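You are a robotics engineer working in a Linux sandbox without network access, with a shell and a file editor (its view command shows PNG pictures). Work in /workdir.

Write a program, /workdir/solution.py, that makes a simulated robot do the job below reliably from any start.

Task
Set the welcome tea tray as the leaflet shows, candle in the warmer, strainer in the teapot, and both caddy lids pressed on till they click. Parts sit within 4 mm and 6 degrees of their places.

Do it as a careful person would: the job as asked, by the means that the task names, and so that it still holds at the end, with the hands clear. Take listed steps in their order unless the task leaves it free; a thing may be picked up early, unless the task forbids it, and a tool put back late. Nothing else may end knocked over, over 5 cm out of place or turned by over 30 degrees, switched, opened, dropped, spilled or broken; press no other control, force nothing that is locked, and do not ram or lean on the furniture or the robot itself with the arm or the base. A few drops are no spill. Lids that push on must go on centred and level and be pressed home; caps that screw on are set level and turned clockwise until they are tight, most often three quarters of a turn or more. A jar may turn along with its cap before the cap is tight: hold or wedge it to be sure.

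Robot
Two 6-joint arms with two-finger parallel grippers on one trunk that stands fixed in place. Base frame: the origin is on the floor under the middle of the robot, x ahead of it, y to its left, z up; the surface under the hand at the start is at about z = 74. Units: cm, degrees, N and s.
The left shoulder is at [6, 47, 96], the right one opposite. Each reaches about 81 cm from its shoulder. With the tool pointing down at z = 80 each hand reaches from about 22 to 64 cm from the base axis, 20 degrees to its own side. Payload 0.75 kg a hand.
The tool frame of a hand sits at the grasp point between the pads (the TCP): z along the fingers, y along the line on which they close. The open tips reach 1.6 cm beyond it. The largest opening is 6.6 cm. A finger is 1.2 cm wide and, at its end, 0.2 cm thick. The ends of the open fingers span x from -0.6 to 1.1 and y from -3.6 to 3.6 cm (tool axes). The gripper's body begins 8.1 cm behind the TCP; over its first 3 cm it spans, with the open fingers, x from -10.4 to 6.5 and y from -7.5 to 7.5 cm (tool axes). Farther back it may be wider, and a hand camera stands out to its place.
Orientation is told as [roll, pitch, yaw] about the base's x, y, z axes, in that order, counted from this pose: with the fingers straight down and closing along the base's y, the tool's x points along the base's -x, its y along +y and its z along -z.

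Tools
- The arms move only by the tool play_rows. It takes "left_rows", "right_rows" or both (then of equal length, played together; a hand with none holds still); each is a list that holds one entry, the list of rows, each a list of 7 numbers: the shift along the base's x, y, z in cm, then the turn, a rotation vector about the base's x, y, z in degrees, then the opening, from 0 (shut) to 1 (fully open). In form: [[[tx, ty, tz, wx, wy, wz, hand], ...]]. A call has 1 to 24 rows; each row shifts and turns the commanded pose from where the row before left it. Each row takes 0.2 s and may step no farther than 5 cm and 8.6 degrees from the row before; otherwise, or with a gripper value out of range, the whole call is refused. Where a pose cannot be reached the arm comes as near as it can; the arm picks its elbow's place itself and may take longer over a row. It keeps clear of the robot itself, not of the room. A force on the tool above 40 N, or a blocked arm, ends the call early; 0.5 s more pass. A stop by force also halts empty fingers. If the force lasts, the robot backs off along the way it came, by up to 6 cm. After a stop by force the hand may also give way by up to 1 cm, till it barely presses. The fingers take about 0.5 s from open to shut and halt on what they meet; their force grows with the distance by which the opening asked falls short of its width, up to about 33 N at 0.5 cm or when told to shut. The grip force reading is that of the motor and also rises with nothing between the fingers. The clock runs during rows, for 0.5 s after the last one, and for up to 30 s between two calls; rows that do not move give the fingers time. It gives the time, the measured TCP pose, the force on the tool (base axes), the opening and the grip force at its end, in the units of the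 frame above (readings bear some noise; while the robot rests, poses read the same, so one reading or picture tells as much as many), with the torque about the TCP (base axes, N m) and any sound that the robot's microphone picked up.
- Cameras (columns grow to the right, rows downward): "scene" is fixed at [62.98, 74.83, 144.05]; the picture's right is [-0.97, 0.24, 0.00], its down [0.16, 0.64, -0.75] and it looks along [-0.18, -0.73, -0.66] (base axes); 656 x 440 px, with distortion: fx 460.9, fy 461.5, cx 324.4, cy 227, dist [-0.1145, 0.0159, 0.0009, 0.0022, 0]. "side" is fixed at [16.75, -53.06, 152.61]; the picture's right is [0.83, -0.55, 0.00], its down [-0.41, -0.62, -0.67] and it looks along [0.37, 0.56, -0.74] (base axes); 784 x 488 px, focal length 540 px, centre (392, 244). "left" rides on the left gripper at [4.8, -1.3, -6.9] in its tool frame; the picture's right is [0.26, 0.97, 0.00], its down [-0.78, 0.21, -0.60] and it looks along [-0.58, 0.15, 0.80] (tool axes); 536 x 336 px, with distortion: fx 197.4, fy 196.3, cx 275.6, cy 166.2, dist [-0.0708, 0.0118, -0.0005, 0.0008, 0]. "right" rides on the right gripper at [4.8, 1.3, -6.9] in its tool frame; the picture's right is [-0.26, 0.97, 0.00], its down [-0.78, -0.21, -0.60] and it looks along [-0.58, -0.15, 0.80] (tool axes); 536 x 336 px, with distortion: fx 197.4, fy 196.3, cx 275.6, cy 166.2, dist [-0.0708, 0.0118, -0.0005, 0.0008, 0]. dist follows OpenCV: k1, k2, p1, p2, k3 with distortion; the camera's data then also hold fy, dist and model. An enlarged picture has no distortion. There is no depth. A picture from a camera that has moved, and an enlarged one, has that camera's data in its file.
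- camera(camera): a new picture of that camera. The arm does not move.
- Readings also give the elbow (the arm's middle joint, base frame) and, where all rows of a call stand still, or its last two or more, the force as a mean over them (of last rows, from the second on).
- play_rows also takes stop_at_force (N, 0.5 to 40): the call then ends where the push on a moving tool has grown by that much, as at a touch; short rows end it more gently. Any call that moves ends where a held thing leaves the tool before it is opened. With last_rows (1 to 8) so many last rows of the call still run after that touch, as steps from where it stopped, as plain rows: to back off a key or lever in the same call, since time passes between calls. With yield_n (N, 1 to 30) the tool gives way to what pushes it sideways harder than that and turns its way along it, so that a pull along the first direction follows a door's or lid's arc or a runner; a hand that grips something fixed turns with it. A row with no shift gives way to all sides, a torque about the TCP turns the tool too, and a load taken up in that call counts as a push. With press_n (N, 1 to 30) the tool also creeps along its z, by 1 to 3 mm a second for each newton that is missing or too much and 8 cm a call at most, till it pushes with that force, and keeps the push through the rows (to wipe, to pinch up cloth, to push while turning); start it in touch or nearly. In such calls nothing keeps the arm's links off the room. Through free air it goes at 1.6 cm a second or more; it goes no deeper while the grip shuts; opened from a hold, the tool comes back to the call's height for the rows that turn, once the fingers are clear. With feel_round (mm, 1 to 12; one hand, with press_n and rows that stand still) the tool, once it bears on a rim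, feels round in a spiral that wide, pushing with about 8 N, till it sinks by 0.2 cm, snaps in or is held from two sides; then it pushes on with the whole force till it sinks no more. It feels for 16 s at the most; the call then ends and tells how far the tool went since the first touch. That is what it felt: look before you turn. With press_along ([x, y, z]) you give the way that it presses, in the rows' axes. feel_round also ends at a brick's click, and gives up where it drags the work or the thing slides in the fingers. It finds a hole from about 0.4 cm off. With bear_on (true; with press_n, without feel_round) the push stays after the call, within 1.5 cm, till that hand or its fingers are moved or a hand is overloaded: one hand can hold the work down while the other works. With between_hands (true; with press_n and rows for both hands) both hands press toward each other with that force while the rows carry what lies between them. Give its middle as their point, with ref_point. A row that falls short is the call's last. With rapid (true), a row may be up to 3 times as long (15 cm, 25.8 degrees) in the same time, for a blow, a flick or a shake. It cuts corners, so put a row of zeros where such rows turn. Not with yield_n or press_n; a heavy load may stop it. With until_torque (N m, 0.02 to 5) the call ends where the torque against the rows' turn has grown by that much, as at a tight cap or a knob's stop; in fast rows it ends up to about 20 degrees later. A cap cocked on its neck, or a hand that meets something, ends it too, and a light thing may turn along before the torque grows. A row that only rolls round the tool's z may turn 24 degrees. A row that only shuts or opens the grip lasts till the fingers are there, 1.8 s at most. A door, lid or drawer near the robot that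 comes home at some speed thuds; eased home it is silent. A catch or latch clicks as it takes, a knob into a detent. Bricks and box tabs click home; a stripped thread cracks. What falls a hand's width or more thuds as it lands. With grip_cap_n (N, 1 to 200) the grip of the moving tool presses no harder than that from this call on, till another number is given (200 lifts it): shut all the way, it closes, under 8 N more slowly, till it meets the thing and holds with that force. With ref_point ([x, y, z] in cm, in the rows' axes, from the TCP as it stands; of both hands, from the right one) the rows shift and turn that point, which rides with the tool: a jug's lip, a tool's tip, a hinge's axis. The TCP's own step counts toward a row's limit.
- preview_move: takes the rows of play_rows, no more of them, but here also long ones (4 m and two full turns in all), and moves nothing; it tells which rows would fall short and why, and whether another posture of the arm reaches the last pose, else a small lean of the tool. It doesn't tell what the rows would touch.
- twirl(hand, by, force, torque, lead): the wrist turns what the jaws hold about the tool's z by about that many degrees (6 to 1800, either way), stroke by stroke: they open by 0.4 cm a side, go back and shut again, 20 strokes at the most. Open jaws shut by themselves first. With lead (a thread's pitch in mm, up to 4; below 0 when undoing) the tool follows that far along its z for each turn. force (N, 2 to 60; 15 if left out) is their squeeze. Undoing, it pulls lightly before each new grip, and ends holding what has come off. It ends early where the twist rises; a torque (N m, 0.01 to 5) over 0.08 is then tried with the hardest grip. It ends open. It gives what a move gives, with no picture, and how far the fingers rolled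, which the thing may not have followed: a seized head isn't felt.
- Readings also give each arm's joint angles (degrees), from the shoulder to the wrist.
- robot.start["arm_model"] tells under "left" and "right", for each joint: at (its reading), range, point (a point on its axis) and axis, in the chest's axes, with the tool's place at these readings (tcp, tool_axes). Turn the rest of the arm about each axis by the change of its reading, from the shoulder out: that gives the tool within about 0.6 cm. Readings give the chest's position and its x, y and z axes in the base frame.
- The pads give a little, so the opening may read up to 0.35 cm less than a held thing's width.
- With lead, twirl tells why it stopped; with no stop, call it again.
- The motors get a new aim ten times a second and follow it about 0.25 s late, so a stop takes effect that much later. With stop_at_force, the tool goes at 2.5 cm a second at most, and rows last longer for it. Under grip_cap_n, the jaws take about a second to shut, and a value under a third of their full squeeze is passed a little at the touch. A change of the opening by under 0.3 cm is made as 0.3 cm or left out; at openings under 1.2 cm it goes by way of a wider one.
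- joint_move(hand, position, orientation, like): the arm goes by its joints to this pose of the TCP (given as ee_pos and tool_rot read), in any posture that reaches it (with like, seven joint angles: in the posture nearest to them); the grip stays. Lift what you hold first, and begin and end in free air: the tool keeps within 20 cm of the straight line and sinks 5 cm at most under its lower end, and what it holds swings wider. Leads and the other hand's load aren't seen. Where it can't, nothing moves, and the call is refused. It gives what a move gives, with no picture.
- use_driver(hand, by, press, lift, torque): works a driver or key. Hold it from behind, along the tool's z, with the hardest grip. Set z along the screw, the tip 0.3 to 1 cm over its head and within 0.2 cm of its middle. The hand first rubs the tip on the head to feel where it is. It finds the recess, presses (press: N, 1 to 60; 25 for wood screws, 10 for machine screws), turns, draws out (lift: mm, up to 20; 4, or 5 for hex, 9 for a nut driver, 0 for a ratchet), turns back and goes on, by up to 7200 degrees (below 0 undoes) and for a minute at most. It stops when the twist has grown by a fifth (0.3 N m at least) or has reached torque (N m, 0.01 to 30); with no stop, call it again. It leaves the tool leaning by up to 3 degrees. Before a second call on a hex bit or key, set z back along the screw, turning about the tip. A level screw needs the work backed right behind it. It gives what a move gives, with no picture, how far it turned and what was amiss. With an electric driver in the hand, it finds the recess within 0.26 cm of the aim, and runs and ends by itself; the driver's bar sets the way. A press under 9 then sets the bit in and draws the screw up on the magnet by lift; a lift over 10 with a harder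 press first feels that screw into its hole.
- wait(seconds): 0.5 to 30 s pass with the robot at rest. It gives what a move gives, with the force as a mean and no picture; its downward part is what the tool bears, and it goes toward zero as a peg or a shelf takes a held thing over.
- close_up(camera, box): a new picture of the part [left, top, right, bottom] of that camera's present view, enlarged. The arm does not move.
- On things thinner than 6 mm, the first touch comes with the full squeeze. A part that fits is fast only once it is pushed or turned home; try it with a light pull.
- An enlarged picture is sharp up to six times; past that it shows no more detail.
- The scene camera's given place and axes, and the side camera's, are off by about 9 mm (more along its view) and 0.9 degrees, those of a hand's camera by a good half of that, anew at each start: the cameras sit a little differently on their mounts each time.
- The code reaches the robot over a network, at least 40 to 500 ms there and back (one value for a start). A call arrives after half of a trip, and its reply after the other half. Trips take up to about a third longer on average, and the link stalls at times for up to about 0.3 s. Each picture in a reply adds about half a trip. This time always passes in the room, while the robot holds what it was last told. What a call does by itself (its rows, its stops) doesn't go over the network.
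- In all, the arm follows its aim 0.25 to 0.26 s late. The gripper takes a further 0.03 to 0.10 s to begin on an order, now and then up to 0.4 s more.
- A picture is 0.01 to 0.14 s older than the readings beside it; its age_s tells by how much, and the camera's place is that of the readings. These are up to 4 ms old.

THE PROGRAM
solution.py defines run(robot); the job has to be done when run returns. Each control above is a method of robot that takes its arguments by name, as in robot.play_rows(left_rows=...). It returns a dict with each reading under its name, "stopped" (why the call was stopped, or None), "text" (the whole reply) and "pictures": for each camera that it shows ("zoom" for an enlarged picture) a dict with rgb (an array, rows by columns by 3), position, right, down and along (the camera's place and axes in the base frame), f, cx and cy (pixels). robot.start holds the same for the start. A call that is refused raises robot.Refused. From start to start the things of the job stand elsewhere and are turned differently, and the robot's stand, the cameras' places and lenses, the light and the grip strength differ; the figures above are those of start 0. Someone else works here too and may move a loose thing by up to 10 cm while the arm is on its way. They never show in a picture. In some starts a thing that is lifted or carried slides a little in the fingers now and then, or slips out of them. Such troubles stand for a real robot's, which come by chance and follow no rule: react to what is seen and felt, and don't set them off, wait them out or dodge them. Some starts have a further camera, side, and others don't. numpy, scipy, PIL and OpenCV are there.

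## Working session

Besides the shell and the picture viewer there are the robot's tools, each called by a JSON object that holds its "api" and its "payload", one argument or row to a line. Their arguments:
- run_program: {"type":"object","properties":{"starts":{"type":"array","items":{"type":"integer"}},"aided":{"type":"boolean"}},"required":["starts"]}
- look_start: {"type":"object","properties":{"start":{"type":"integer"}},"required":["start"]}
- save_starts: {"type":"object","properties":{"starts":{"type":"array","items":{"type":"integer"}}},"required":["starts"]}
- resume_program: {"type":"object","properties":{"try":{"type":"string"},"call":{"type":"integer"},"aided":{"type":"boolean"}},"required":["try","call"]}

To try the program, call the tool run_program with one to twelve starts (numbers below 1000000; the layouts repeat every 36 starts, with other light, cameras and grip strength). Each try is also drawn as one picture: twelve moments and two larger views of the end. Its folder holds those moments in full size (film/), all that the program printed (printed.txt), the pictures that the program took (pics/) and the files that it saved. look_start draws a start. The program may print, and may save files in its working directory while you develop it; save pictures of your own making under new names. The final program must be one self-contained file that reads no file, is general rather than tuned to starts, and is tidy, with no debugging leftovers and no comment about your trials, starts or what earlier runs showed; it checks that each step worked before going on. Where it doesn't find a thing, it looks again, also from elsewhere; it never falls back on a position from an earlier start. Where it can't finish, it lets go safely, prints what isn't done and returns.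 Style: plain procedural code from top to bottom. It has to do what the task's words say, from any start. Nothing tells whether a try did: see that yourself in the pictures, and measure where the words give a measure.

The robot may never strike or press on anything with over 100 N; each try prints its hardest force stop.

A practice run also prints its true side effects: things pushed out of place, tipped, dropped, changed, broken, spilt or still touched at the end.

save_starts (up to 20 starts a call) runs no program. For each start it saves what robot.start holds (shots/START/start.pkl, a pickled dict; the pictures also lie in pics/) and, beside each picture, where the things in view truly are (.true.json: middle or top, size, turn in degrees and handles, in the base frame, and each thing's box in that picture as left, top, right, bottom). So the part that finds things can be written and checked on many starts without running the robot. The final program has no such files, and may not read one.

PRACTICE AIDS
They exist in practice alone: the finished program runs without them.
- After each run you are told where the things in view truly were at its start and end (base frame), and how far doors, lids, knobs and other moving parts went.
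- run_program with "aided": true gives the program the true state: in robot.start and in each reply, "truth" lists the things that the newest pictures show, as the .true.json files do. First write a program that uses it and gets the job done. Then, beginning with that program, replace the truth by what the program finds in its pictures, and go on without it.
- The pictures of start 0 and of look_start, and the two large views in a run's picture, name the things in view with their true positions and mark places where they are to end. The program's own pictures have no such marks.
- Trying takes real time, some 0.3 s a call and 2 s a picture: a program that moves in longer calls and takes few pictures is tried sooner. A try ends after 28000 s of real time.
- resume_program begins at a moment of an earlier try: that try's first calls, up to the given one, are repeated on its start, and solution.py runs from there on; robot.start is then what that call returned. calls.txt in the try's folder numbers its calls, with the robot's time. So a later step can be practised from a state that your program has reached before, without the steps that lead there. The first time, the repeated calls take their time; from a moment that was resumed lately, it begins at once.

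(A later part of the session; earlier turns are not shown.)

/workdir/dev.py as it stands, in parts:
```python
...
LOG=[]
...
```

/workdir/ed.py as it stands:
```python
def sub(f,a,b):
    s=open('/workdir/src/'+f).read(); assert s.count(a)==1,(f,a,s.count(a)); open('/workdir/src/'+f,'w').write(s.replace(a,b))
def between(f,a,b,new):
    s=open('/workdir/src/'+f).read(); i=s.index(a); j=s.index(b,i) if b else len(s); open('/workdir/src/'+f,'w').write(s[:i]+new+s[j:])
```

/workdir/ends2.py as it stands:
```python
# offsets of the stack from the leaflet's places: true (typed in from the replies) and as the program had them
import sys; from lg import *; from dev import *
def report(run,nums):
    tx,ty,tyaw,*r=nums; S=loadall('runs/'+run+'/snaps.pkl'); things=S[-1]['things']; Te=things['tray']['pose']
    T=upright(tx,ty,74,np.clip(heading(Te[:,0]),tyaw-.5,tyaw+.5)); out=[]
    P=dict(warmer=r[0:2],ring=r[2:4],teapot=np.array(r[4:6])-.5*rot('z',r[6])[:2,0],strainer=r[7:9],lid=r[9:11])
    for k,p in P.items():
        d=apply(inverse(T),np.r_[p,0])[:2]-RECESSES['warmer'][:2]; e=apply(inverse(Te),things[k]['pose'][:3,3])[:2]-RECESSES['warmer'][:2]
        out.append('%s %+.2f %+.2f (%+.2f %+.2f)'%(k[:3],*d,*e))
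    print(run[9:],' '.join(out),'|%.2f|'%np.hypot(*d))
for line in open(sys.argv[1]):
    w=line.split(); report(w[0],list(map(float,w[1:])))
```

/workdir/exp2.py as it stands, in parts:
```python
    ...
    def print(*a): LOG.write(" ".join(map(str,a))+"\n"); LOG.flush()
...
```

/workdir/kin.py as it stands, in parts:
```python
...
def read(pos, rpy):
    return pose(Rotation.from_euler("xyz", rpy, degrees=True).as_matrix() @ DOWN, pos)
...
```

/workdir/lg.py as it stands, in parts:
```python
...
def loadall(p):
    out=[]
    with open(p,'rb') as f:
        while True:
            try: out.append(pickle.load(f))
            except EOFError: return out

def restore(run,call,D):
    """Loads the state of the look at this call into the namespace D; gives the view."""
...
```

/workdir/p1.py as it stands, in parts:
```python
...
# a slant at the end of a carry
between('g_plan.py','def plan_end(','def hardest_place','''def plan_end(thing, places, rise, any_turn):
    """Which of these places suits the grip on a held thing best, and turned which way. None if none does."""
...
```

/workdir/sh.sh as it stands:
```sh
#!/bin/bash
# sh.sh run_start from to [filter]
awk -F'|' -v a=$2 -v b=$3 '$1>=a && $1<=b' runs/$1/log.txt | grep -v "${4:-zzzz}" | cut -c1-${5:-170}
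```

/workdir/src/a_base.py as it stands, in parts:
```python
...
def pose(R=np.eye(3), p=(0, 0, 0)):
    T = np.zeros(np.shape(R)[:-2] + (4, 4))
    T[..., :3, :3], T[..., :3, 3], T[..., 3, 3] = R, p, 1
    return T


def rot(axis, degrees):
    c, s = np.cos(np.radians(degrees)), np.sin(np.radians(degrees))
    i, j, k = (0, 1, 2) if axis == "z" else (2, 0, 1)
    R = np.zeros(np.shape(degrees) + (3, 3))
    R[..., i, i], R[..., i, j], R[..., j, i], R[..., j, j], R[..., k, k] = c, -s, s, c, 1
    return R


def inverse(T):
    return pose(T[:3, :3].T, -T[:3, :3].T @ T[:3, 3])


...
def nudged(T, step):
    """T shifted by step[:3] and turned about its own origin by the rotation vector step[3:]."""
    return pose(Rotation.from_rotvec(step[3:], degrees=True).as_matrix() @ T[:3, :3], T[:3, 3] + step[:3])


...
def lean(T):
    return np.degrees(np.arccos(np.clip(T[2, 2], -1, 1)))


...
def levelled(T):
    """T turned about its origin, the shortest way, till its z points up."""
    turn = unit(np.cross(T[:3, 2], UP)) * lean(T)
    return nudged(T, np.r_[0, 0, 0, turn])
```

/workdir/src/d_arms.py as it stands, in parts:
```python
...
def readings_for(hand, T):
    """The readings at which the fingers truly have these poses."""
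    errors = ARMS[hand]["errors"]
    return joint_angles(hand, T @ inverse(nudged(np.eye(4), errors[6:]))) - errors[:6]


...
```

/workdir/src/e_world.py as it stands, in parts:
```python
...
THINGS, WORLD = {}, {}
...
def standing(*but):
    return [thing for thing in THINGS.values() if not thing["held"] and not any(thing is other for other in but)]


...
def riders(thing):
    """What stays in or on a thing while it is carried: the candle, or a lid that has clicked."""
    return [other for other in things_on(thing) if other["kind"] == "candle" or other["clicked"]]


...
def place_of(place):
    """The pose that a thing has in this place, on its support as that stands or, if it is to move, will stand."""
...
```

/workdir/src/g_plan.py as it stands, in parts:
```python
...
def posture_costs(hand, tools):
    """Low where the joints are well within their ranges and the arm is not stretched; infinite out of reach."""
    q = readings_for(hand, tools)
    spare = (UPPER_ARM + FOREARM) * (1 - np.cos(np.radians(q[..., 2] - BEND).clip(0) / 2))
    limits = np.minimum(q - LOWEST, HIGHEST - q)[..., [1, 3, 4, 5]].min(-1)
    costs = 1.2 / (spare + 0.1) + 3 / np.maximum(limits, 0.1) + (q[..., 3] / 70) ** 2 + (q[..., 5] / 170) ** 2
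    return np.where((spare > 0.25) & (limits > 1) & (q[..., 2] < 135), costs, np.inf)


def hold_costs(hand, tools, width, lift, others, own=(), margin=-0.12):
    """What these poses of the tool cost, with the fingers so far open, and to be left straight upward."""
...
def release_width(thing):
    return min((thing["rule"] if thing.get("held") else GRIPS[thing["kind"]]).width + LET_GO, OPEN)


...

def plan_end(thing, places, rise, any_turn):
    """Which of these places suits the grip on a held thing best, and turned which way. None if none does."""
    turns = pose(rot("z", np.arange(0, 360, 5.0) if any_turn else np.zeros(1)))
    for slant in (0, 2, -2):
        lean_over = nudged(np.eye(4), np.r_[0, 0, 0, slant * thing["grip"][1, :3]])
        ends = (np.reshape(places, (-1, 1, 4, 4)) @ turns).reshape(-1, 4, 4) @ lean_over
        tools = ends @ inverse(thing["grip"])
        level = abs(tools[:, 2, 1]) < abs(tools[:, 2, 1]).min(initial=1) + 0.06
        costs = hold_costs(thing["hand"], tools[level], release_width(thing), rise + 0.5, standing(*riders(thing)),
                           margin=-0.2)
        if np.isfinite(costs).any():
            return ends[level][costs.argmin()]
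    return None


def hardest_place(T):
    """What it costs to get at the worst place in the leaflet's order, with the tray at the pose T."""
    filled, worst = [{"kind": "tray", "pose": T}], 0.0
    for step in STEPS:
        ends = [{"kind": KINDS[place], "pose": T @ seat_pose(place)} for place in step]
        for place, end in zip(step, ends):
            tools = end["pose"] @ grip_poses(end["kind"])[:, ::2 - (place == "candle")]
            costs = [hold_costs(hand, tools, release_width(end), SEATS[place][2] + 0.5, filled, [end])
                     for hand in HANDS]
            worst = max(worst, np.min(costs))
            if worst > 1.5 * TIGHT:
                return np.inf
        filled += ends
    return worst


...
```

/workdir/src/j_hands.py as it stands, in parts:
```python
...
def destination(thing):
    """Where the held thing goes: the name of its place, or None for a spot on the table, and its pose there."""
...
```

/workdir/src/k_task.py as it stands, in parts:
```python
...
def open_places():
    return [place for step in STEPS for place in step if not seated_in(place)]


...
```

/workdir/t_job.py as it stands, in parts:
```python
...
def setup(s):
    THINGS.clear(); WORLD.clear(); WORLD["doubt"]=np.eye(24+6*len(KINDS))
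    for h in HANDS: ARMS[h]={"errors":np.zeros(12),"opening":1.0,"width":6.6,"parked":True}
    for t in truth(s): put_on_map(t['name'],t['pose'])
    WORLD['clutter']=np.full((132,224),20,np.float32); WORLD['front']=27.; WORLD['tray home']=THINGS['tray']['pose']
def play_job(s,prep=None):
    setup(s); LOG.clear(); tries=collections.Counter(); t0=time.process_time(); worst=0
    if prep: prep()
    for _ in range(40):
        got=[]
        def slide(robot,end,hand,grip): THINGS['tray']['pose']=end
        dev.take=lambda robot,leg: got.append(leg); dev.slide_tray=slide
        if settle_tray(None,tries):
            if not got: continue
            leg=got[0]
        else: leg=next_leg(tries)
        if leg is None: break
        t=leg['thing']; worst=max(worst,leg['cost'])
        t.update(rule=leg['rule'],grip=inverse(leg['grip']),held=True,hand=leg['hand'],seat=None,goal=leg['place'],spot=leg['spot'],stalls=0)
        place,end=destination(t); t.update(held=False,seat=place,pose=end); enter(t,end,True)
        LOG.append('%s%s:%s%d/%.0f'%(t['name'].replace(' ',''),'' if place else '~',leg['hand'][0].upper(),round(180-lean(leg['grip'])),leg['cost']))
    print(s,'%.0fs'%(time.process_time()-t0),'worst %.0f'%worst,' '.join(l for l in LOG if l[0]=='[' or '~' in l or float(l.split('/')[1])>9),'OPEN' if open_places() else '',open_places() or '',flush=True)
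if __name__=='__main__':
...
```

View /workdir/pics/a.png

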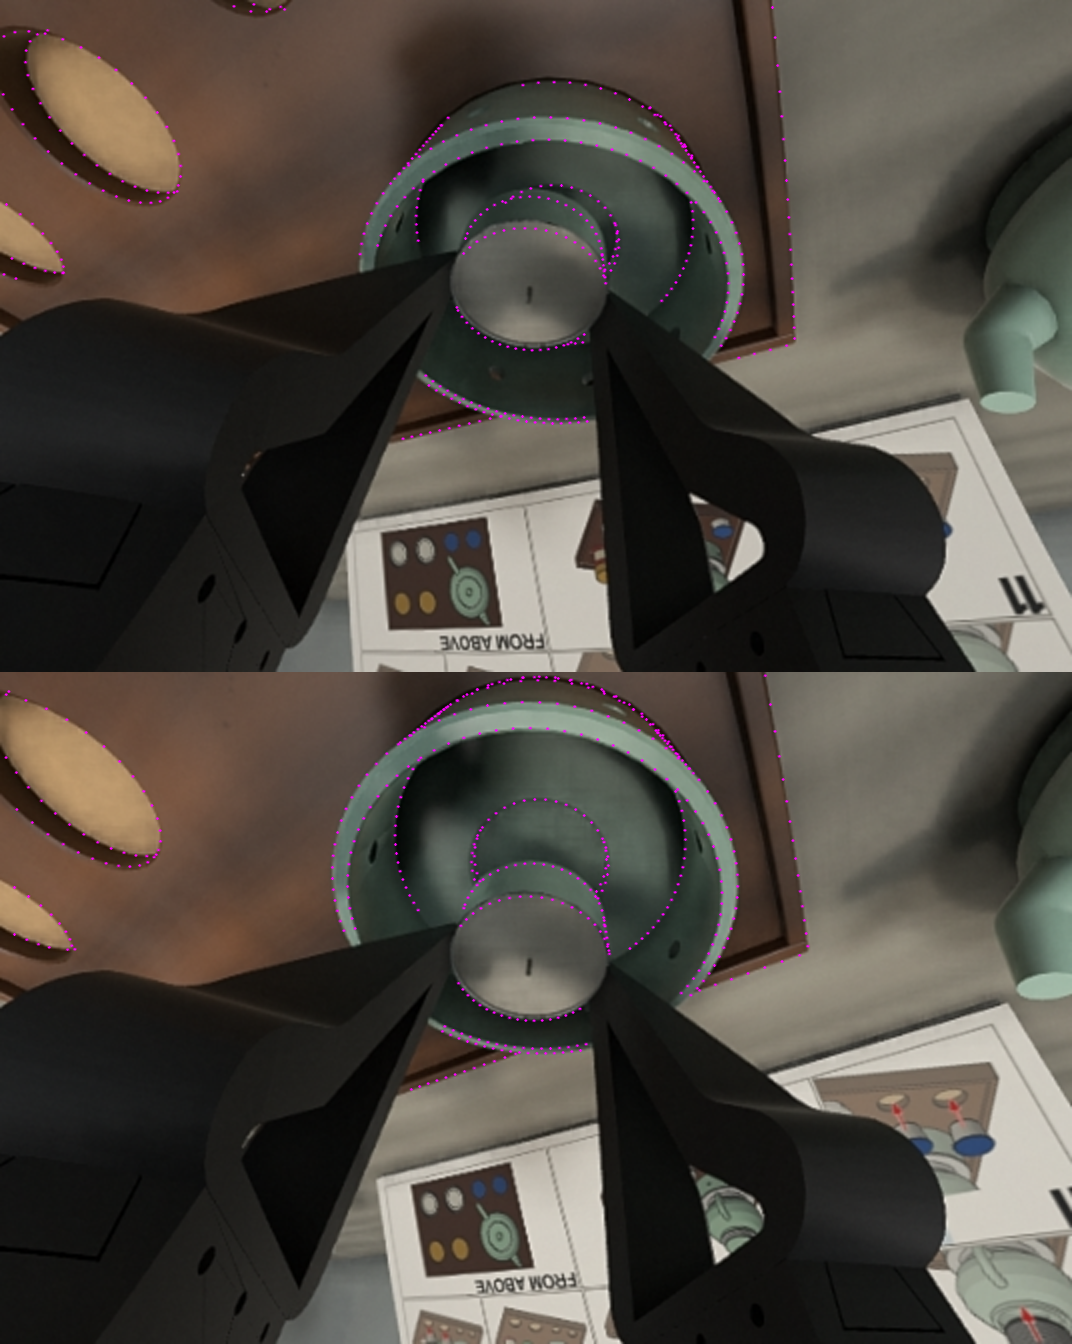

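```bash
cd /workdir; export OMP_NUM_THREADS=1 OPENBLAS_NUM_THREADS=1; cat > an8.py <<'E'
import glob,numpy as np
from lg import loadall
for run in sorted(glob.glob('runs/01[89]*')+glob.glob('runs/02*')):
    try: M=loadall(run+'/moves.pkl')
    except Exception: continue
    out=[]
    for h in('left','right'):
        X=[]
        for m in M:
            r=m['r']
            if h+'_rows' in m['k'] and h+'_joint angles' in r:
                e=r[h+'_joint angles'][3]; F=np.array(r[h+'_contact_force'])
                X.append((e,np.hypot(*F[:2])))
        X=np.array(X); s=X[:,0]<65
        k=X[s,1]*np.sin(np.radians(X[s,0]-11.3))
        out.append('%s k90 %4.1f n%3d survey %4.1f min elbow %2.0f n<30: %2d Fmax %2.0f'%(h[0],np.percentile(k,90),s.sum(),np.max((X[:7,1]*np.sin(np.radians(X[:7,0]-11.3)))[X[:7,0]<65]),X[:,0].min(),(X[:,0]<30).sum(),X[:,1].max()))
    print(run[5:],' | '.join(out),'stops',sum('force' in str(m['r'].get('stopped')) for m in M))
E
python3 an8.py
```

```text
018_start149 l k90 10.4 n134 survey  9.3 min elbow 31 n<30:  0 Fmax 26 | r k90 10.0 n 67 survey  9.2 min elbow 32 n<30:  0 Fmax 20 stops 0
018_start151 l k90 10.3 n 89 survey  6.8 min elbow 33 n<30:  0 Fmax 23 | r k90  9.1 n 81 survey  8.3 min elbow 33 n<30:  0 Fmax 20 stops 0
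018_start154 l k90 10.2 n146 survey  7.0 min elbow 33 n<30:  0 Fmax 22 | r k90  9.3 n 29 survey  6.8 min elbow 32 n<30:  0 Fmax 16 stops 1
018_start159 l k90 10.1 n 79 survey  9.2 min elbow 25 n<30:  3 Fmax 30 | r k90 10.1 n 98 survey 10.0 min elbow 34 n<30:  0 Fmax 21 stops 0
018_start161 l k90  8.6 n 83 survey  9.2 min elbow 31 n<30:  0 Fmax 21 | r k90 10.4 n 89 survey  7.0 min elbow 33 n<30:  0 Fmax 20 stops 0
018_start165 l k90 10.1 n 74 survey  8.8 min elbow 30 n<30:  0 Fmax 22 | r k90 10.5 n 82 survey  3.3 min elbow 33 n<30:  0 Fmax 19 stops 0
018_start167 l k90  9.9 n124 survey  9.1 min elbow 20 n<30: 19 Fmax 23 | r k90 11.0 n128 survey  9.7 min elbow 32 n<30:  0 Fmax 20 stops 0
018_start168 l k90  9.8 n 70 survey  6.8 min elbow 32 n<30:  0 Fmax 21 | r k90 10.6 n102 survey  7.4 min elbow 33 n<30:  0 Fmax 23 stops 1
018_start170 l k90 10.1 n 56 survey  9.1 min elbow 32 n<30:  0 Fmax 24 | r k90  9.8 n 87 survey  8.6 min elbow 30 n<30:  1 Fmax 22 stops 0
018_start173 l k90 11.0 n 78 survey  7.5 min elbow 33 n<30:  0 Fmax 20 | r k90 10.4 n112 survey  9.8 min elbow 33 n<30:  0 Fmax 22 stops 0
018_start175 l k90  9.2 n 63 survey  9.0 min elbow 33 n<30:  0 Fmax 23 | r k90 10.1 n 92 survey  8.2 min elbow 32 n<30:  0 Fmax 24 stops 0
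018_start178 l k90  9.7 n 70 survey  9.3 min elbow 31 n<30:  0 Fmax 22 | r k90  9.4 n 72 survey  6.8 min elbow 32 n<30:  0 Fmax 18 stops 0
019_start183 l k90 10.7 n158 survey  7.7 min elbow 25 n<30:  1 Fmax 22 | r k90  9.7 n107 survey  8.0 min elbow 34 n<30:  0 Fmax 22 stops 0
019_start186 l k90 10.0 n122 survey  6.3 min elbow 27 n<30:  6 Fmax 21 | r k90 10.7 n 99 survey  9.8 min elbow 31 n<30:  0 Fmax 22 stops 0
019_start189 l k90  9.5 n156 survey  8.9 min elbow 30 n<30:  0 Fmax 20 | r k90  9.7 n 49 survey  6.8 min elbow 33 n<30:  0 Fmax 20 stops 0
019_start191 l k90  9.4 n137 survey  9.5 min elbow 26 n<30:  7 Fmax 22 | r k90 10.5 n111 survey  9.3 min elbow 33 n<30:  0 Fmax 21 stops 1
019_start194 l k90 11.0 n 78 survey  6.8 min elbow 33 n<30:  0 Fmax 19 | r k90 10.0 n 83 survey  8.7 min elbow 17 n<30: 17 Fmax 19 stops 0
019_start197 l k90  9.9 n130 survey  7.6 min elbow 23 n<30: 10 Fmax 20 | r k90 10.4 n 94 survey  9.2 min elbow 33 n<30:  0 Fmax 19 stops 1
019_start199 l k90  8.8 n 46 survey  6.8 min elbow 31 n<30:  0 Fmax 18 | r k90 11.3 n486 survey  9.5 min elbow 32 n<30:  0 Fmax 22 stops 0
019_start201 l k90 10.0 n136 survey  9.6 min elbow 30 n<30:  0 Fmax 22 | r k90 11.0 n104 survey  4.3 min elbow 33 n<30:  0 Fmax 21 stops 0
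019_start202 l k90 10.4 n 96 survey  9.5 min elbow 20 n<30: 12 Fmax 21 | r k90  9.2 n 71 survey  9.2 min elbow 32 n<30:  0 Fmax 21 stops 0
019_start205 l k90 10.1 n119 survey  7.3 min elbow 28 n<30:  4 Fmax 23 | r k90  9.4 n105 survey  9.4 min elbow 29 n<30:  1 Fmax 19 stops 0
019_start208 l k90 10.3 n 64 survey  7.1 min elbow 32 n<30:  0 Fmax 22 | r k90 10.5 n134 survey  9.6 min elbow 24 n<30:  8 Fmax 22 stops 0
019_start211 l k90 10.1 n 99 survey  8.3 min elbow 30 n<30:  1 Fmax 20 | r k90 10.6 n 84 survey  9.4 min elbow 32 n<30:  0 Fmax 22 stops 0
020_start199 l k90  9.8 n167 survey  7.8 min elbow 32 n<30:  0 Fmax 22 | r k90 10.2 n105 survey  8.2 min elbow 28 n<30:  1 Fmax 22 stops 0
020_start235 l k90 10.1 n 73 survey  7.1 min elbow 32 n<30:  0 Fmax 21 | r k90 10.9 n 72 survey  5.8 min elbow 32 n<30:  0 Fmax 22 stops 0
021_start216 l k90 10.4 n103 survey  6.8 min elbow 28 n<30:  5 Fmax 24 | r k90 11.4 n103 survey  7.7 min elbow 31 n<30:  0 Fmax 28 stops 0
021_start217 l k90 11.0 n 71 survey  7.6 min elbow 33 n<30:  0 Fmax 20 | r k90  9.8 n 88 survey  7.9 min elbow 31 n<30:  0 Fmax 20 stops 0
021_start218 l k90 10.5 n100 survey  9.7 min elbow 32 n<30:  0 Fmax 21 | r k90  9.3 n106 survey  6.3 min elbow 33 n<30:  0 Fmax 19 stops 0
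021_start220 l k90 11.3 n105 survey  9.6 min elbow 33 n<30:  0 Fmax 24 | r k90 10.0 n 94 survey  6.5 min elbow 33 n<30:  0 Fmax 18 stops 0
021_start224 l k90  9.1 n172 survey  9.2 min elbow 14 n<30: 41 Fmax 22 | r k90 10.9 n 87 survey  9.6 min elbow 33 n<30:  0 Fmax 20 stops 0
021_start228 l k90  9.3 n 39 survey  5.7 min elbow 30 n<30:  1 Fmax 25 | r k90 10.0 n112 survey  9.0 min elbow 29 n<30:  1 Fmax 20 stops 0
021_start229 l k90 11.6 n128 survey 10.5 min elbow 20 n<30:  9 Fmax 25 | r k90 10.6 n 96 survey  7.4 min elbow 33 n<30:  0 Fmax 21 stops 4
021_start232 l k90 11.3 n 91 survey  9.2 min elbow 28 n<30:  1 Fmax 22 | r k90  9.5 n 87 survey  8.5 min elbow 32 n<30:  0 Fmax 20 stops 0
021_start234 l k90 10.1 n189 survey  9.7 min elbow 30 n<30:  1 Fmax 21 | r k90  8.5 n 51 survey  9.2 min elbow 32 n<30:  0 Fmax 19 stops 0
021_start236 l k90 10.7 n 72 survey  7.8 min elbow 29 n<30:  2 Fmax 21 | r k90  9.2 n 95 survey  5.8 min elbow 18 n<30:  5 Fmax 20 stops 0
021_start243 l k90  9.9 n 66 survey  9.7 min elbow 25 n<30: 12 Fmax 24 | r k90 10.3 n 87 survey  7.8 min elbow 32 n<30:  0 Fmax 21 stops 0
021_start251 l k90  9.1 n 66 survey  8.9 min elbow 31 n<30:  0 Fmax 23 | r k90  9.6 n110 survey  7.6 min elbow 31 n<30:  0 Fmax 20 stops 0
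```

```bash
cd /workdir; export OMP_NUM_THREADS=1 OPENBLAS_NUM_THREADS=1; python3 - <<'E'
s=open('t_job.py').read()
s=s.replace("place,end=destination(t);","q0=readings_for(leg['hand'],levelled(t['pose'])@leg['grip'])[2]; place,end=destination(t); q1=readings_for(leg['hand'],end@leg['grip'])[2]; EL.append('%s:%d,%d'%(t['name'],q0,q1)) if min(q0,q1)<30.5 else 0;")
s=s.replace("setup(s); LOG.clear();","setup(s); LOG.clear(); EL=[];").replace("'OPEN' if open_places()","EL,'OPEN' if open_places()")
s=s.replace("' '.join(l for l in LOG if l[0]=='[' or","' '.join(l.replace('   ',' ').replace('  ',' ')[:45] for l in LOG if l.startswith(('[tray to','[first')) or l[0]!='[' and")
s=s.replace("and '~' in l or float(l.split('/')[1])>9)","and ('~' in l or float(l.split('/')[1])>9))")
open('t_job.py','w').write(s)
E
(python3 t_job.py $(seq 0 17) > o1.txt 2>&1 &  python3 t_job.py $(seq 18 35) > o2.txt 2>&1; wait); cat o1.txt o2.txt | cut -c1-330
```

```text
0 10s worst 6 lid~:R9/5 milk1~:R9/5 milk2~:R9/5 []  
1 10s worst 5 milk2~:R6/5 []  
2 7s worst 6  []  
3 7s worst 4  []  
4 8s worst 5  []  
5 11s worst 9 [first milk 2 2.3 -> inf] milk2~:L45/9 [first place red caddy 1.6 -> 2.4] cap1~:R18/9 []  
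6 10s worst 5 milk2~:R6/5 milk1~:R9/5 []  
7 9s worst 4  []  
8 7s worst 5  []  
9 8s worst 5  []  
10 10s worst 8 [first red caddy 1.8 -> 19.7] redcaddy~:L33/8 milk2~:R6/5 []  
11 6s worst 7 [tray to [-1.91 1.1 0. 0. 0. 0. ] [] []] []  
12 11s worst 11 [tray to [ 0. -2.2 0. 0. 0. 0. ] [] []] candle~:L0/11 teapot~:L42/11 []  
13 7s worst 6  []  
14 9s worst 5  []  
15 7s worst 5 milk1~:R9/5 []  
16 8s worst 4  []  
17 7s worst 7 teapot~:L24/7 []  
18 9s worst 11 [tray to [-2. 3.46 0. 0. 0. -8. ] [] []] teapot~:L24/7 greencaddy~:R6/11 milk1~:R30/6 []  
19 40s worst 10 [tray to [ -5.63 3.25 0.  0.  0. -24. ] ['str strainer~:L15/6 [tray to [ -5.63 3.25 0.  0.  0. -24. ] [] [] greencaddy~:R3/5 redcaddy~:R6/5 cup2~:R12/10 cup1~:R45/10 []  
20 8s worst 7  []  
21 8s worst 8 lid~:R6/6 ['candle:113,28']  
22 9s worst 6 [tray to [-2. 3.46 0. 0. 0. 0. ] [] []] milk2~:R6/5 []  
23 8s worst 6 milk2~:R21/6 []  
24 7s worst 6  []  
25 7s worst 7 [tray to [0. 2.2 0. 0. 0. 0. ] [] []] []  
26 8s worst 5  []  
27 9s worst 7 [tray to [-1.91 -1.1 0. 0. 0. 0. ] [] []] []  
28 15s worst 15 [tray to [-3.46 2. 0. 0. 0. 24. ] ['candle',  candle~:L6/6 [tray to [-3.46 2. 0. 0. 0. 24. ] ['strainer' strainer~:L15/8 [tray to [-3.46 2. 0. 0. 0. 24. ] [] []] candle:L18/15 teapot~:L21/8 []  
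29 7s worst 5 milk1~:R6/5 []  
30 8s worst 10 [tray to [-2. 3.46 0. 0. 0. 8. ] ['teapot'] [ teapot~:L18/8 [tray to [-2. 3.46 0. 0. 0. 8. ] [] []] candle~:R3/10 lid~:R0/6 []  
31 8s worst 8 candle~:R0/8 milk2~:R0/5 []  
32 14s worst 9 [tray to [-2. -3.46 0. 0. 0. 0. ] ['red caddy redcaddy~:R0/5 [tray to [-2. -3.46 0. 0. 0. 0. ] [] []] candle~:L6/9 teapot~:L15/8 []  
33 9s worst 15 candle~:R39/15 teapot~:L15/7 ['candle:82,30']  
34 8s worst 4  []  
35 11s worst 9 [tray to [-1.91 -1.1 0. 0. 0. -8. ] [] []] candle~:L3/7 cup2~:R21/6 []  
```

```bash
cd /workdir; export OMP_NUM_THREADS=1 OPENBLAS_NUM_THREADS=1; python3 - <<'E'
from ed import *
between('g_plan.py','def plan_end(','def hardest_place','''def plan_end(thing, places, rise, any_turn):
    """Which of these places suits the grip on a held thing best, turned and slanted which way. None if none does."""
    turns, best = pose(rot("z", np.arange(0, 360, 5.0) if any_turn else np.zeros(1))), (np.inf, None)
    for slant in (0, 2, -2):
        if best[0] > 3:
            slanted = nudged(np.eye(4), np.r_[0, 0, 0, slant * thing["grip"][1, :3]])
            ends = (np.reshape(places, (-1, 1, 4, 4)) @ turns).reshape(-1, 4, 4) @ slanted
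            tools = ends @ inverse(thing["grip"])
            level = abs(tools[:, 2, 1]) < abs(tools[:, 2, 1]).min() + 0.06
            costs = abs(slant) + hold_costs(thing["hand"], tools[level], release_width(thing), rise + 0.5,
                                            standing(*riders(thing)), margin=-0.2)
            best = (costs.min(), ends[level][costs.argmin()]) if costs.min() < best[0] else best
    return best[1]


''')
sub('g_plan.py','''    costs = 1.2 / (spare + 0.1) + 3 / np.maximum(limits, 0.1) + (q[..., 3] / 70) ** 2 + (q[..., 5] / 170) ** 2
''','''    costs = (1.2 / (spare + 0.1) + 0.35 * (32 - q[..., 2]).clip(0) + 3 / np.maximum(limits, 0.1)
             + (q[..., 3] / 70) ** 2 + (q[..., 5] / 170) ** 2)
''')
E
cat > t_191.py <<'E'
from dev import *
import dev; from lg import *
D=vars(dev)
for run,calls in (('019_start191',(80,95,110,125)),('021_start229',(84,90,97,124))):
  for call in calls:
    v=restore(run,call,D); t=THINGS['candle']; hand=t['hand']
    end=plan_end(t,[place_of('candle')],.4,True)
    print(call,None if end is None else (round(lean(end),1),readings_for(hand,end@inverse(t['grip']))))
E
python3 t_191.py
cat > e021.txt <<'E'
021_start216 55.1 6.9 -85 58.1 15.1 58.1 15.1 57.7 14.8 -146 58 15.2 58 15.3
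021_start217 50.8 6 -90 54.4 14.1 54.4 14.1 54 13.9 -150 54.5 14 54.5 14
021_start218 52.5 2 -95 56.8 9.6 56.8 9.7 56.5 9.4 -153 56.9 9.8 56.8 9.7
021_start220 51.2 -1.4 -90 54.9 6.6 54.8 6.6 54.4 6.3 -149 54.9 6.5 54.9 6.5
021_start224 54.2 1.5 -87 57.5 9.6 57.4 9.6 56.9 9.4 -147 57.4 9.8 57.4 9.8
021_start228 48.2 -11.6 -90 51.9 -3.6 52 -3.6 51.4 -3.8 -150 51.7 -3.5 51.7 -3.4
021_start229 52.2 1.7 -93 56.2 9.5 56.3 9.5 55.8 9.2 -154 56.1 9.5 56.1 9.5
021_start232 49 .9 -88 52.4 8.9 52.5 8.9 52 8.6 -147 52.5 9 52.5 9
021_start234 57.8 10 -100 62.8 17.2 62.8 17.3 62.2 17.1 -161 62.8 17.2 62.8 17.2
021_start236 51 .8 -98 55.8 8.3 55.7 8.2 55.3 8 -159 55.8 8.1 55.7 8.1
021_start243 51.2 -1.7 -86 54.3 6.6 54.2 6.6 53.8 6.3 -145 54.3 6.5 54.4 6.5
021_start251 52.2 -.8 83 47.6 -8.3 47.6 -8.3 48.1 -8.2 23 47.6 -8.4 47.6 -8.4
E
python3 ends2.py e021.txt; python3 stats.py 021 | tail -40
```

```text
80 (np.float64(2.0), array([35.31, 66.39, 34.86, -6.61, 62.57, 17.58]))
95 (np.float64(2.0), array([33.95, 65.41, 36.85, -1.59, 60.61, -0.14]))
110 (np.float64(2.0), array([33.87, 66.75, 34.13, -1.43, 62.34, -0.62]))
125 (np.float64(2.0), array([34.03, 66.55, 34.38, -1.96, 62.44, -0.67]))
84 (np.float64(0.0), array([36.36, 66.95, 32.12,  2.73, 70.03, -1.78]))
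90 (np.float64(0.0), array([36.25, 67.9 , 30.44,  3.06, 70.61, -2.1 ]))
97 (np.float64(0.0), array([ 36.28,  67.17,  31.96,   3.45,  69.55, -12.06]))
124 (np.float64(0.0), array([36.34, 62.4 , 41.79,  2.76, 61.91, -2.16]))
216 war +0.14 +0.15 (+0.11 +0.03) rin +0.14 +0.15 (+0.15 +0.02) tea +0.17 +0.16 (+0.08 +0.12) str +0.04 +0.06 (-0.05 -0.00) lid -0.06 +0.07 (-0.08 +0.01) |0.09|
217 war -0.07 +0.01 (-0.01 -0.03) rin -0.07 +0.01 (-0.00 -0.14) tea -0.12 +0.04 (-0.09 +0.02) str +0.03 +0.11 (-0.01 -0.05) lid +0.03 +0.11 (+0.03 +0.01) |0.11|
218 war +0.11 +0.08 (+0.11 -0.07) rin +0.01 +0.07 (+0.09 +0.03) tea +0.07 +0.22 (+0.09 +0.30) str -0.10 +0.16 (-0.06 +0.10) lid +0.01 +0.07 (-0.07 +0.11) |0.07|
220 war -0.00 +0.03 (+0.02 -0.12) rin -0.00 -0.07 (+0.03 -0.23) tea +0.04 -0.04 (-0.04 -0.01) str +0.10 +0.03 (+0.09 -0.05) lid +0.10 +0.03 (+0.06 -0.01) |0.10|
224 war +0.10 +0.09 (+0.09 +0.04) rin +0.10 -0.01 (+0.14 -0.04) tea +0.02 -0.08 (-0.02 -0.05) str -0.10 +0.00 (-0.18 -0.05) lid -0.10 +0.00 (-0.07 +0.05) |0.10|
228 war +0.06 +0.17 (+0.03 +0.06) rin +0.06 +0.27 (+0.08 +0.20) tea +0.01 +0.10 (+0.00 +0.12) str -0.04 -0.03 (+0.06 -0.05) lid -0.14 -0.03 (-0.13 +0.03) |0.14|
229 war +0.02 -0.03 (+0.03 -0.18) rin +0.02 +0.07 (+0.04 -0.08) tea +0.10 +0.02 (+0.09 -0.05) str +0.03 -0.13 (+0.01 -0.13) lid +0.03 -0.13 (+0.03 -0.15) |0.14|
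232 war +0.13 +0.02 (+0.05 -0.02) rin +0.13 +0.12 (+0.19 +0.08) tea +0.15 +0.04 (+0.15 +0.12) str +0.03 +0.12 (+0.10 +0.11) lid +0.03 +0.12 (+0.09 +0.16) |0.12|
234 war +0.06 +0.06 (+0.06 +0.03) rin -0.04 +0.04 (-0.04 -0.00) tea +0.02 -0.08 (-0.10 -0.11) str +0.06 +0.06 (+0.04 -0.04) lid +0.06 +0.06 (+0.06 -0.01) |0.09|
236 war -0.08 +0.07 (+0.01 +0.00) rin +0.03 -0.01 (+0.12 -0.06) tea +0.04 +0.06 (+0.10 +0.10) str +0.12 +0.10 (+0.18 +0.05) lid +0.13 +0.00 (+0.29 +0.03) |0.13|
243 war -0.01 +0.12 (+0.03 +0.02) rin -0.02 +0.02 (+0.03 -0.03) tea -0.00 +0.03 (-0.05 +0.07) str +0.09 +0.11 (-0.00 +0.02) lid +0.10 +0.21 (+0.13 +0.18) |0.23|
251 war -0.01 -0.02 (+0.06 -0.03) rin -0.01 -0.02 (+0.11 -0.02) tea -0.10 -0.07 (-0.03 +0.00) str -0.11 -0.03 (-0.07 -0.01) lid -0.11 -0.03 (+0.00 -0.02) |0.11|
candle    attempts [1, 1, 1, 1, 1, 1, 1, 2, 2, 2, 2, 6] 
    level min 0.65 askew-level max 0.13 off max 0.11 askew z [-0.27  0.14] lean max 6.7 | in hand [0.62 0.68 0.76] locate [0.57 0.58 0.69] width [3.64 3.69] sprang [0.15 0.27 0.34]
ring      attempts [1, 1, 1, 1, 1, 1, 1, 1, 1, 2, 3, 4] 
    level min 0.55 askew-level max 0.04 off max 0.12 askew z [0.03 0.15] lean max 1.2 | in hand [0.54 0.61 0.69] locate [0.58 0.62 0.69] width [0.16 0.27] sprang [0.2  0.25 0.17]
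teapot    attempts [1, 1, 1, 1, 1, 1, 1, 1, 1, 1, 2, 6] 
    level min 0.67 askew-level max 0.01 off max 0.31 askew z [-0.06  0.21] lean max 0.8 | in hand [0.64 0.68 0.72] locate [0.55 0.66 0.75] width [5.85 5.96] sprang [0.43 0.13 0.36]
strainer  attempts [1, 1, 1, 1, 1, 1, 1, 1, 1, 1, 1, 1, 1, 1, 1, 1, 1, 1, 1, 1] 
    level min 0.66 askew-level max 0.02 off max 0.39 askew z [-0.16  0.08] lean max 0.7 | in hand [0.57 0.64 0.72] locate [0.15 0.68 0.75] width [4.73 4.82] sprang [0.4  0.09 0.35]
lid       attempts [1, 1, 1, 1, 1, 1, 1, 1, 1, 1, 1, 1, 1, 1, 1, 1, 2, 2, 2, 2, 2, 3, 3, 3, 3, 3, 3, 4, 4, 4, 4, 4, 4, 5, 5, 5, 6, 6, 7, 8] 
    level min 0.54 askew-level max 0.09 off max 0.43 askew z [-0.16  0.15] lean max 2.1 | in hand [0.54 0.68 0.76] locate [0.52 0.66 0.73] width [1.44 4.29] sprang [0.79 0.15 0.43]
cap       attempts [1, 1, 1, 1, 1, 1, 1, 1, 1, 1, 1, 1, 1, 1, 1, 1, 1, 1, 1, 2, 2, 2, 4, 6] 
    level min 0.67 askew-level max 0.10 off max 0.16 askew z [0.03 0.26] lean max 1.1 | in hand [0.62 0.75 0.81] locate [0.11 0.73 0.8 ] width [4.62 4.7 ] sprang [0.83 0.24 0.59]
cup       attempts [1, 1, 1, 1, 1, 1, 1, 1, 1, 1, 1, 1, 1, 1, 1, 1, 1, 1, 1, 1, 1, 1, 1, 2] 
    level min 0.76 askew-level max 0.03 off max 0.13 askew z [-0.16  0.03] lean max 0.8 | in hand [0.66 0.68 0.76] locate [0.61 0.72 0.82] width [5.5  5.66] sprang [0.26 0.14 0.24]
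milk      attempts [1, 1, 1, 1, 1, 1, 1, 1, 1, 1, 1, 1, 1, 1, 1, 1, 1, 1, 1, 1, 1, 1, 1, 2] 
    level min 0.72 askew-level max 0.04 off max 0.15 askew z [0.01 0.23] lean max 1.7 | in hand [0.62 0.74 0.81] locate [0.64 0.72 0.78] width [3.09 3.27] sprang [0.41 0.24 0.33]
start216 cap 2 left tilt 42.0 cost 6.1 10:F14 d0.0!
start216 cap 1 right tilt 36.0 cost 3.5 10:F12 d0.1 18:F18 d0.1 25:F25 d0.2!
start217 cap 1 right tilt 39.0 cost 3.6 10:F14 d0.1 18:F20 d0.1 25:F25 d0.2!
start217 cap 2 right tilt 27.0 cost 2.1 10:F13 d0.1 18:F19 d0.1!
start218 cap 1 right tilt 33.0 cost 2.9 10:F12 d0.1 18:F20 d0.0 25:F26 d0.2!
start218 cap 2 right tilt 21.0 cost 1.7 10:F14 d0.1 18:F21 d0.0!
start220 cap 2 right tilt 24.0 cost 2.0 10:F13 d0.0!
start220 cap 1 right tilt 15.0 cost 1.2 10:F15 d0.3 18:F21 d0.2 25:F27 d0.2!
start224 cap 1 right tilt 39.0 cost 3.5 10:F14 d0.1 18:F20 d0.1 25:F26 d0.2!
start224 cap 2 right tilt 27.0 cost 2.2 10:F11 d0.2 18:F18 d0.1 25:F23 d0.1 31:F28 d0.2!
start228 cap 1 right tilt 9.0 cost 0.9 10:F9 d0.1 18:F16 d0.1 25:F22 d0.2!
start228 cap 2 right tilt 6.0 cost 0.7 10:F15 d0.2 18:F24 d0.2 25:F28 d0.1!
start229 cap 1 right tilt 30.0 cost 2.6 10:F14 d0.1 18:F18 d0.2 25:F25 d0.4!
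start229 cap 2 right tilt 18.0 cost 1.5 10:F12 d0.0 18:F18 d0.0!
start232 cap 2 right tilt 24.0 cost 2.0 10:F12 d0.3 18:F16 d0.2!
start232 cap 1 right tilt 15.0 cost 1.2 10:F14 d0.2 18:F20 d0.2 25:F24 d0.2!
start234 cap 1 left tilt 39.0 cost 4.1 10:F9 d0.2 18:F18 d0.5 25:F24 d0.6 31:F30 d0.8!
start234 cap 2 right tilt 42.0 cost 4.0 10:F15 d0.1 18:F21 d0.3!
start236 cap 1 right tilt 27.0 cost 2.2 10:F12 d0.0 18:F18 d0.1 25:F26 d0.2!
start236 cap 2 right tilt 15.0 cost 1.3 10:F8 d0.1 18:F15 d0.1 25:F24 d0.2 31:F25 d0.3!
start243 cap 1 right tilt 24.0 cost 2.0 10:F14 d0.1!
start243 cap 2 right tilt 15.0 cost 1.3 10:F14 d0.2 18:F18 d0.2 25:F27 d0.2!
start251 cap 1 left tilt 15.0 cost 2.2 10:F16 d0.2 18:F20 d0.1 25:F26 d0.0!
start251 cap 2 left tilt 6.0 cost 1.8 10:F15 d0.2!
```

```bash
cd /workdir; python3 - <<'E'
from ed import *
sub('g_plan.py','0.35 * (32 - q[..., 2]).clip(0)','0.25 * (36 - q[..., 2]).clip(0)')
E
cat > att.py <<'E'
import glob,sys,re
for f in sorted(glob.glob('runs/%s_*/log.txt'%sys.argv[1])):
    cur=None; blocks=[]
    for l in open(f):
        m=re.match(r'(\d+)\|(.+) -> (.+) (left|right) cost',l)
        if m: cur=[m.group(2),int(m.group(1)),0,l.strip(),0]; blocks.append(cur)
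        elif cur and 'down?' in l: cur[2]+=1; cur[4]=int(l.split('|')[0])
    for b in blocks:
        if b[2]>=int(sys.argv[2]): print(f.split('/')[1],b[2],'attempts',b[3],'to',b[4])
E
python3 att.py 021 3
```

```text
021_start216 6 attempts 217|red caddy -> red caddy right cost 3.6 tilt 39 spot False to 271
021_start218 5 attempts 204|green caddy -> green caddy right cost 3.3 tilt 36 spot False to 255
021_start220 3 attempts 203|green caddy -> green caddy right cost 2.0 tilt 24 spot False to 235
021_start224 3 attempts 30|warmer -> warmer left cost 2.0 tilt 15 spot False to 57
021_start224 6 attempts 60|candle -> candle left cost 6.1 tilt 15 spot False to 112
021_start224 6 attempts 145|teapot -> teapot left cost 5.8 tilt 36 spot False to 202
021_start229 4 attempts 30|warmer -> warmer left cost 1.8 tilt 6 spot False to 72
021_start229 4 attempts 266|green caddy -> green caddy right cost 3.0 tilt 33 spot False to 307
021_start232 4 attempts 74|ring -> ring left cost 1.9 tilt 9 spot False to 114
021_start234 3 attempts 97|ring -> ring left cost 2.5 tilt 18 spot False to 125
021_start234 6 attempts 308|cap 1 -> cap 1 left cost 5.5 tilt 45 spot False to 373
021_start251 4 attempts 246|cap 1 -> cap 1 right cost 3.9 tilt 18 spot False to 292
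```

```bash
cd /workdir; ./sh.sh 021_start216 226 273 ">> None" 130; echo; ./sh.sh 021_start234 315 375 ">> None" 130; echo;  ./sh.sh 021_start224 152 204 ">> None" 130
```

```text
226|   in hand 0.79 [ 0.13 -0.07  0.06  0.34  1.74  0.09]
228|   in hand 0.75 [-0.00  0.01 -0.00 -0.10  0.07  0.06]
233|   lower from [0.09 0.12 1.38] to -0.15 left [0.22 0.03 0.74]
234|   in hand 0.76 [-0.00  0.01 -0.00 -0.05 -0.04  0.03]
234|   down? [ 0.17 -0.04  0.76] highest 0.76 lean 0.1
240|   lower from [-0.07  0.12  1.35] to -0.15 left [0.10 0.18 0.55]
241|   lower from [-0.07  0.12  1.35] to -0.45 left [0.27 0.41 0.69]
242|   in hand 0.76 [ 0.14 -0.00 -0.13  0.01  2.59  0.01]
242|   down? [0.05 0.21 0.73] highest 0.82 lean 2.5
245|   lower from [-0.01  0.01  1.16] to -0.15 left [0.12 0.18 0.57]
246|   lower from [-0.01  0.01  1.16] to -0.45 left [0.13 0.21 0.55]
247|   in hand 0.77 [ 0.13  0.05 -0.15 -0.34  0.95  0.15]
247|   down? [-0.15  0.03  0.60] highest 0.62 lean 0.8
248|  set down red caddy red caddy [60.78 -2.32 74.73] lean 0
250|   in hand 0.76 [-0.11 -0.03  0.13  0.04 -0.40 -0.09]
252|   in hand 0.78 [ 0.00 -0.02  0.01  0.08  0.13 -0.00]
254|   lower from [-0.01  0.02  1.46] to -0.15 left [0.11 0.30 0.47]
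255|   lower from [-0.01  0.02  1.46] to -0.45 left [0.13 0.35 0.39]
256|   in hand 0.75 [ 0.16  0.01 -0.21 -0.07  3.18 -0.08]
256|   down? [-0.13  0.05  0.46] highest 0.60 lean 3.6
262|   lower from [0.08 0.02 1.24] to -0.15 left [0.02 0.21 0.56]
263|   lower from [0.08 0.02 1.24] to -0.45 left [0.30 0.33 0.64]
264|   in hand 0.78 [-0.24 -0.02  0.25  0.05 -4.36 -0.16]
264|   down? [0.57 0.52 0.69] highest 0.87 lean 4.8
270|   lower from [ 0.08 -0.02  1.31] to -0.15 left [0.04 0.07 0.13]
271|   in hand 0.76 [ 0.06  0.03 -0.08 -0.17 -0.02  0.07]
271|   down? [-0.21  0.01  0.16] highest 0.17 lean 0.3
272|   sprang [0.24 0.08 0.11] 5

316|   locate 0.76 [-0.00  0.00  0.00 -0.00 -0.01 -0.00]
319|   grip miss [-0.05  0.05 -0.13] width 4.64
320|  set down cap 1 cap 1 [62.54  5.64 79.47] lean 0
322|   in hand 0.83 [ 0.18  0.01  0.09  0.13  0.24 -0.17]
324|   in hand 0.81 [ 0.01 -0.01 -0.00  0.05  0.06 -0.05]
329|   lower from [-0.09  0.25  1.31] to 0.35 left [ 0.24 -0.06  1.09]
330|   lower from [-0.09  0.25  1.31] to -0.15 left [ 0.37 -0.16  0.91]
331|   lower from [-0.09  0.25  1.31] to -0.45 left [ 0.24 -0.11  0.56]
332|   in hand 0.77 [ 0.11  0.02 -0.21 -0.57 11.48  0.79]
332|   down? [-0.05 -0.01  0.71] highest 1.20 lean 12.0
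333|  set down cap 1 cap 1 [62.50  5.61 79.49] lean 0
335|   in hand 0.76 [ 0.01 -0.01  0.01  0.06  0.33 -0.09]
337|   in hand 0.82 [ 0.04 -0.04 -0.07  0.03  0.37 -0.09]
340|   lower from [0.06 0.00 1.87] to 0.35 left [ 0.21 -0.28  1.18]
341|   in hand 0.78 [ 0.07  0.02 -0.01 -0.11  3.64  0.19]
341|   down? [-0.07 -0.24  1.24] highest 1.34 lean 2.6
347|   lower from [-0.05 -0.11  1.82] to 0.35 left [ 0.12 -0.10  1.06]
348|   lower from [-0.05 -0.11  1.82] to -0.15 left [ 0.28 -0.14  0.90]
349|   lower from [-0.05 -0.11  1.82] to -0.45 left [ 0.42 -0.11  0.70]
350|   in hand 0.67 [-0.22  0.10 -0.06 -0.93 10.65  1.40]
350|   down? [ 0.49 -0.00  0.97] highest 1.39 lean 10.3
351|  set down cap 1 cap 1 [62.49  5.61 79.49] lean 0
353|   in hand 0.78 [ 0.10 -0.01 -0.07  0.11  4.05 -0.46]
355|   in hand 0.80 [ 0.01 -0.01 -0.01 -0.01  0.07  0.22]
358|   lower from [0.04 0.04 1.78] to 0.35 left [ 0.26 -0.07  1.14]
359|   in hand 0.62 [ 0.05  0.00 -0.04  0.01  0.19 -0.13]
359|   down? [ 0.11 -0.11  1.18] highest 1.20 lean 0.4
364|   lower from [-0.03  0.06  1.62] to 0.35 left [ 0.22 -0.06  1.18]
365|   in hand 0.65 [ 0.04 -0.01 -0.06 -0.06 -0.10  0.28]
365|   down? [0.21 0.02 1.24] highest 1.27 lean 0.6
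370|   lower from [0.01 0.03 1.86] to 0.35 left [ 0.11 -0.15  0.91]
371|   lower from [0.01 0.03 1.86] to -0.15 left [0.03 0.08 0.16]
372|   lower from [0.01 0.03 1.86] to -0.45 left [ 0.10 -0.10  0.07]
373|   in hand 0.67 [-0.03  0.00  0.04  0.04 -0.44 -0.11]
373|   down? [ 0.01 -0.03  0.21] highest 0.25 lean 1.0
374|   sprang [ 0.45 -0.02 -0.01] 5

152|   locate 0.82 [ 0.00  0.00  0.00  0.01 -0.02  3.67]
154|   grip miss [ 0.01 -0.00 -0.12] width 5.89
155|  set down teapot teapot [58.09  9.68 79.10] lean 0
158|   in hand 0.71 [0.28 0.09 0.13 1.69 0.30 3.07]
160|   in hand 0.72 [ 0.02 -0.00 -0.03  0.67  0.13  0.85]
161|   lower from [-0.02 -0.02  1.81] to -0.15 left [ 0.41 -0.23  0.90]
162|   in hand 0.72 [ 0.05 -0.00 -0.05 -0.07  0.56 -0.16]
162|   down? [ 0.28 -0.19  0.93] highest 0.96 lean 0.7
168|   lower from [-0.26  0.15  0.89] to -0.15 left [ 0.25 -0.24  0.94]
169|   in hand 0.71 [ 0.07 -0.01 -0.06  0.08  0.69  0.02]
169|   down? [ 0.14 -0.22  0.96] highest 1.04 lean 1.6
175|   lower from [-0.05  0.20  0.80] to -0.15 left [ 0.17 -0.16  0.85]
176|   in hand 0.71 [ 0.03 -0.01 -0.03 -0.16  0.28 -0.33]
176|   down? [ 0.08 -0.13  0.88] highest 0.89 lean 0.2
177|  set down teapot teapot [58.09  9.68 79.10] lean 0
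179|   in hand 0.75 [ 0.03  0.00 -0.04 -0.02  0.19 -0.04]
181|   in hand 0.71 [-0.02 -0.01  0.04  0.29 -0.14  0.31]
186|   lower from [-0.14  0.28  0.88] to -0.15 left [ 0.31 -0.31  1.15]
187|   in hand 0.68 [-0.03  0.00  0.03 -0.04 -0.23 -0.01]
187|   down? [ 0.17 -0.30  1.14] highest 1.15 lean 0.1
193|   lower from [ 0.03 -0.30  1.36] to -0.15 left [ 0.38 -0.15  0.90]
194|   in hand 0.73 [ 0.02 -0.02 -0.04  0.14  0.19 -0.09]
194|   down? [ 0.37 -0.19  0.97] highest 0.98 lean 0.2
200|   lower from [ 0.32 -0.22  1.78] to -0.15 left [ 0.13 -0.11  0.43]
201|   lower from [ 0.32 -0.22  1.78] to -0.45 left [ 0.35 -0.07  0.16]
202|   in hand 0.72 [ 0.13 -0.00 -0.10  0.68  1.32  0.87]
202|   down? [0.15 0.03 0.18] highest 0.25 lean 1.4
203|   sprang [-0.03 -0.00 -0.14] 5
```

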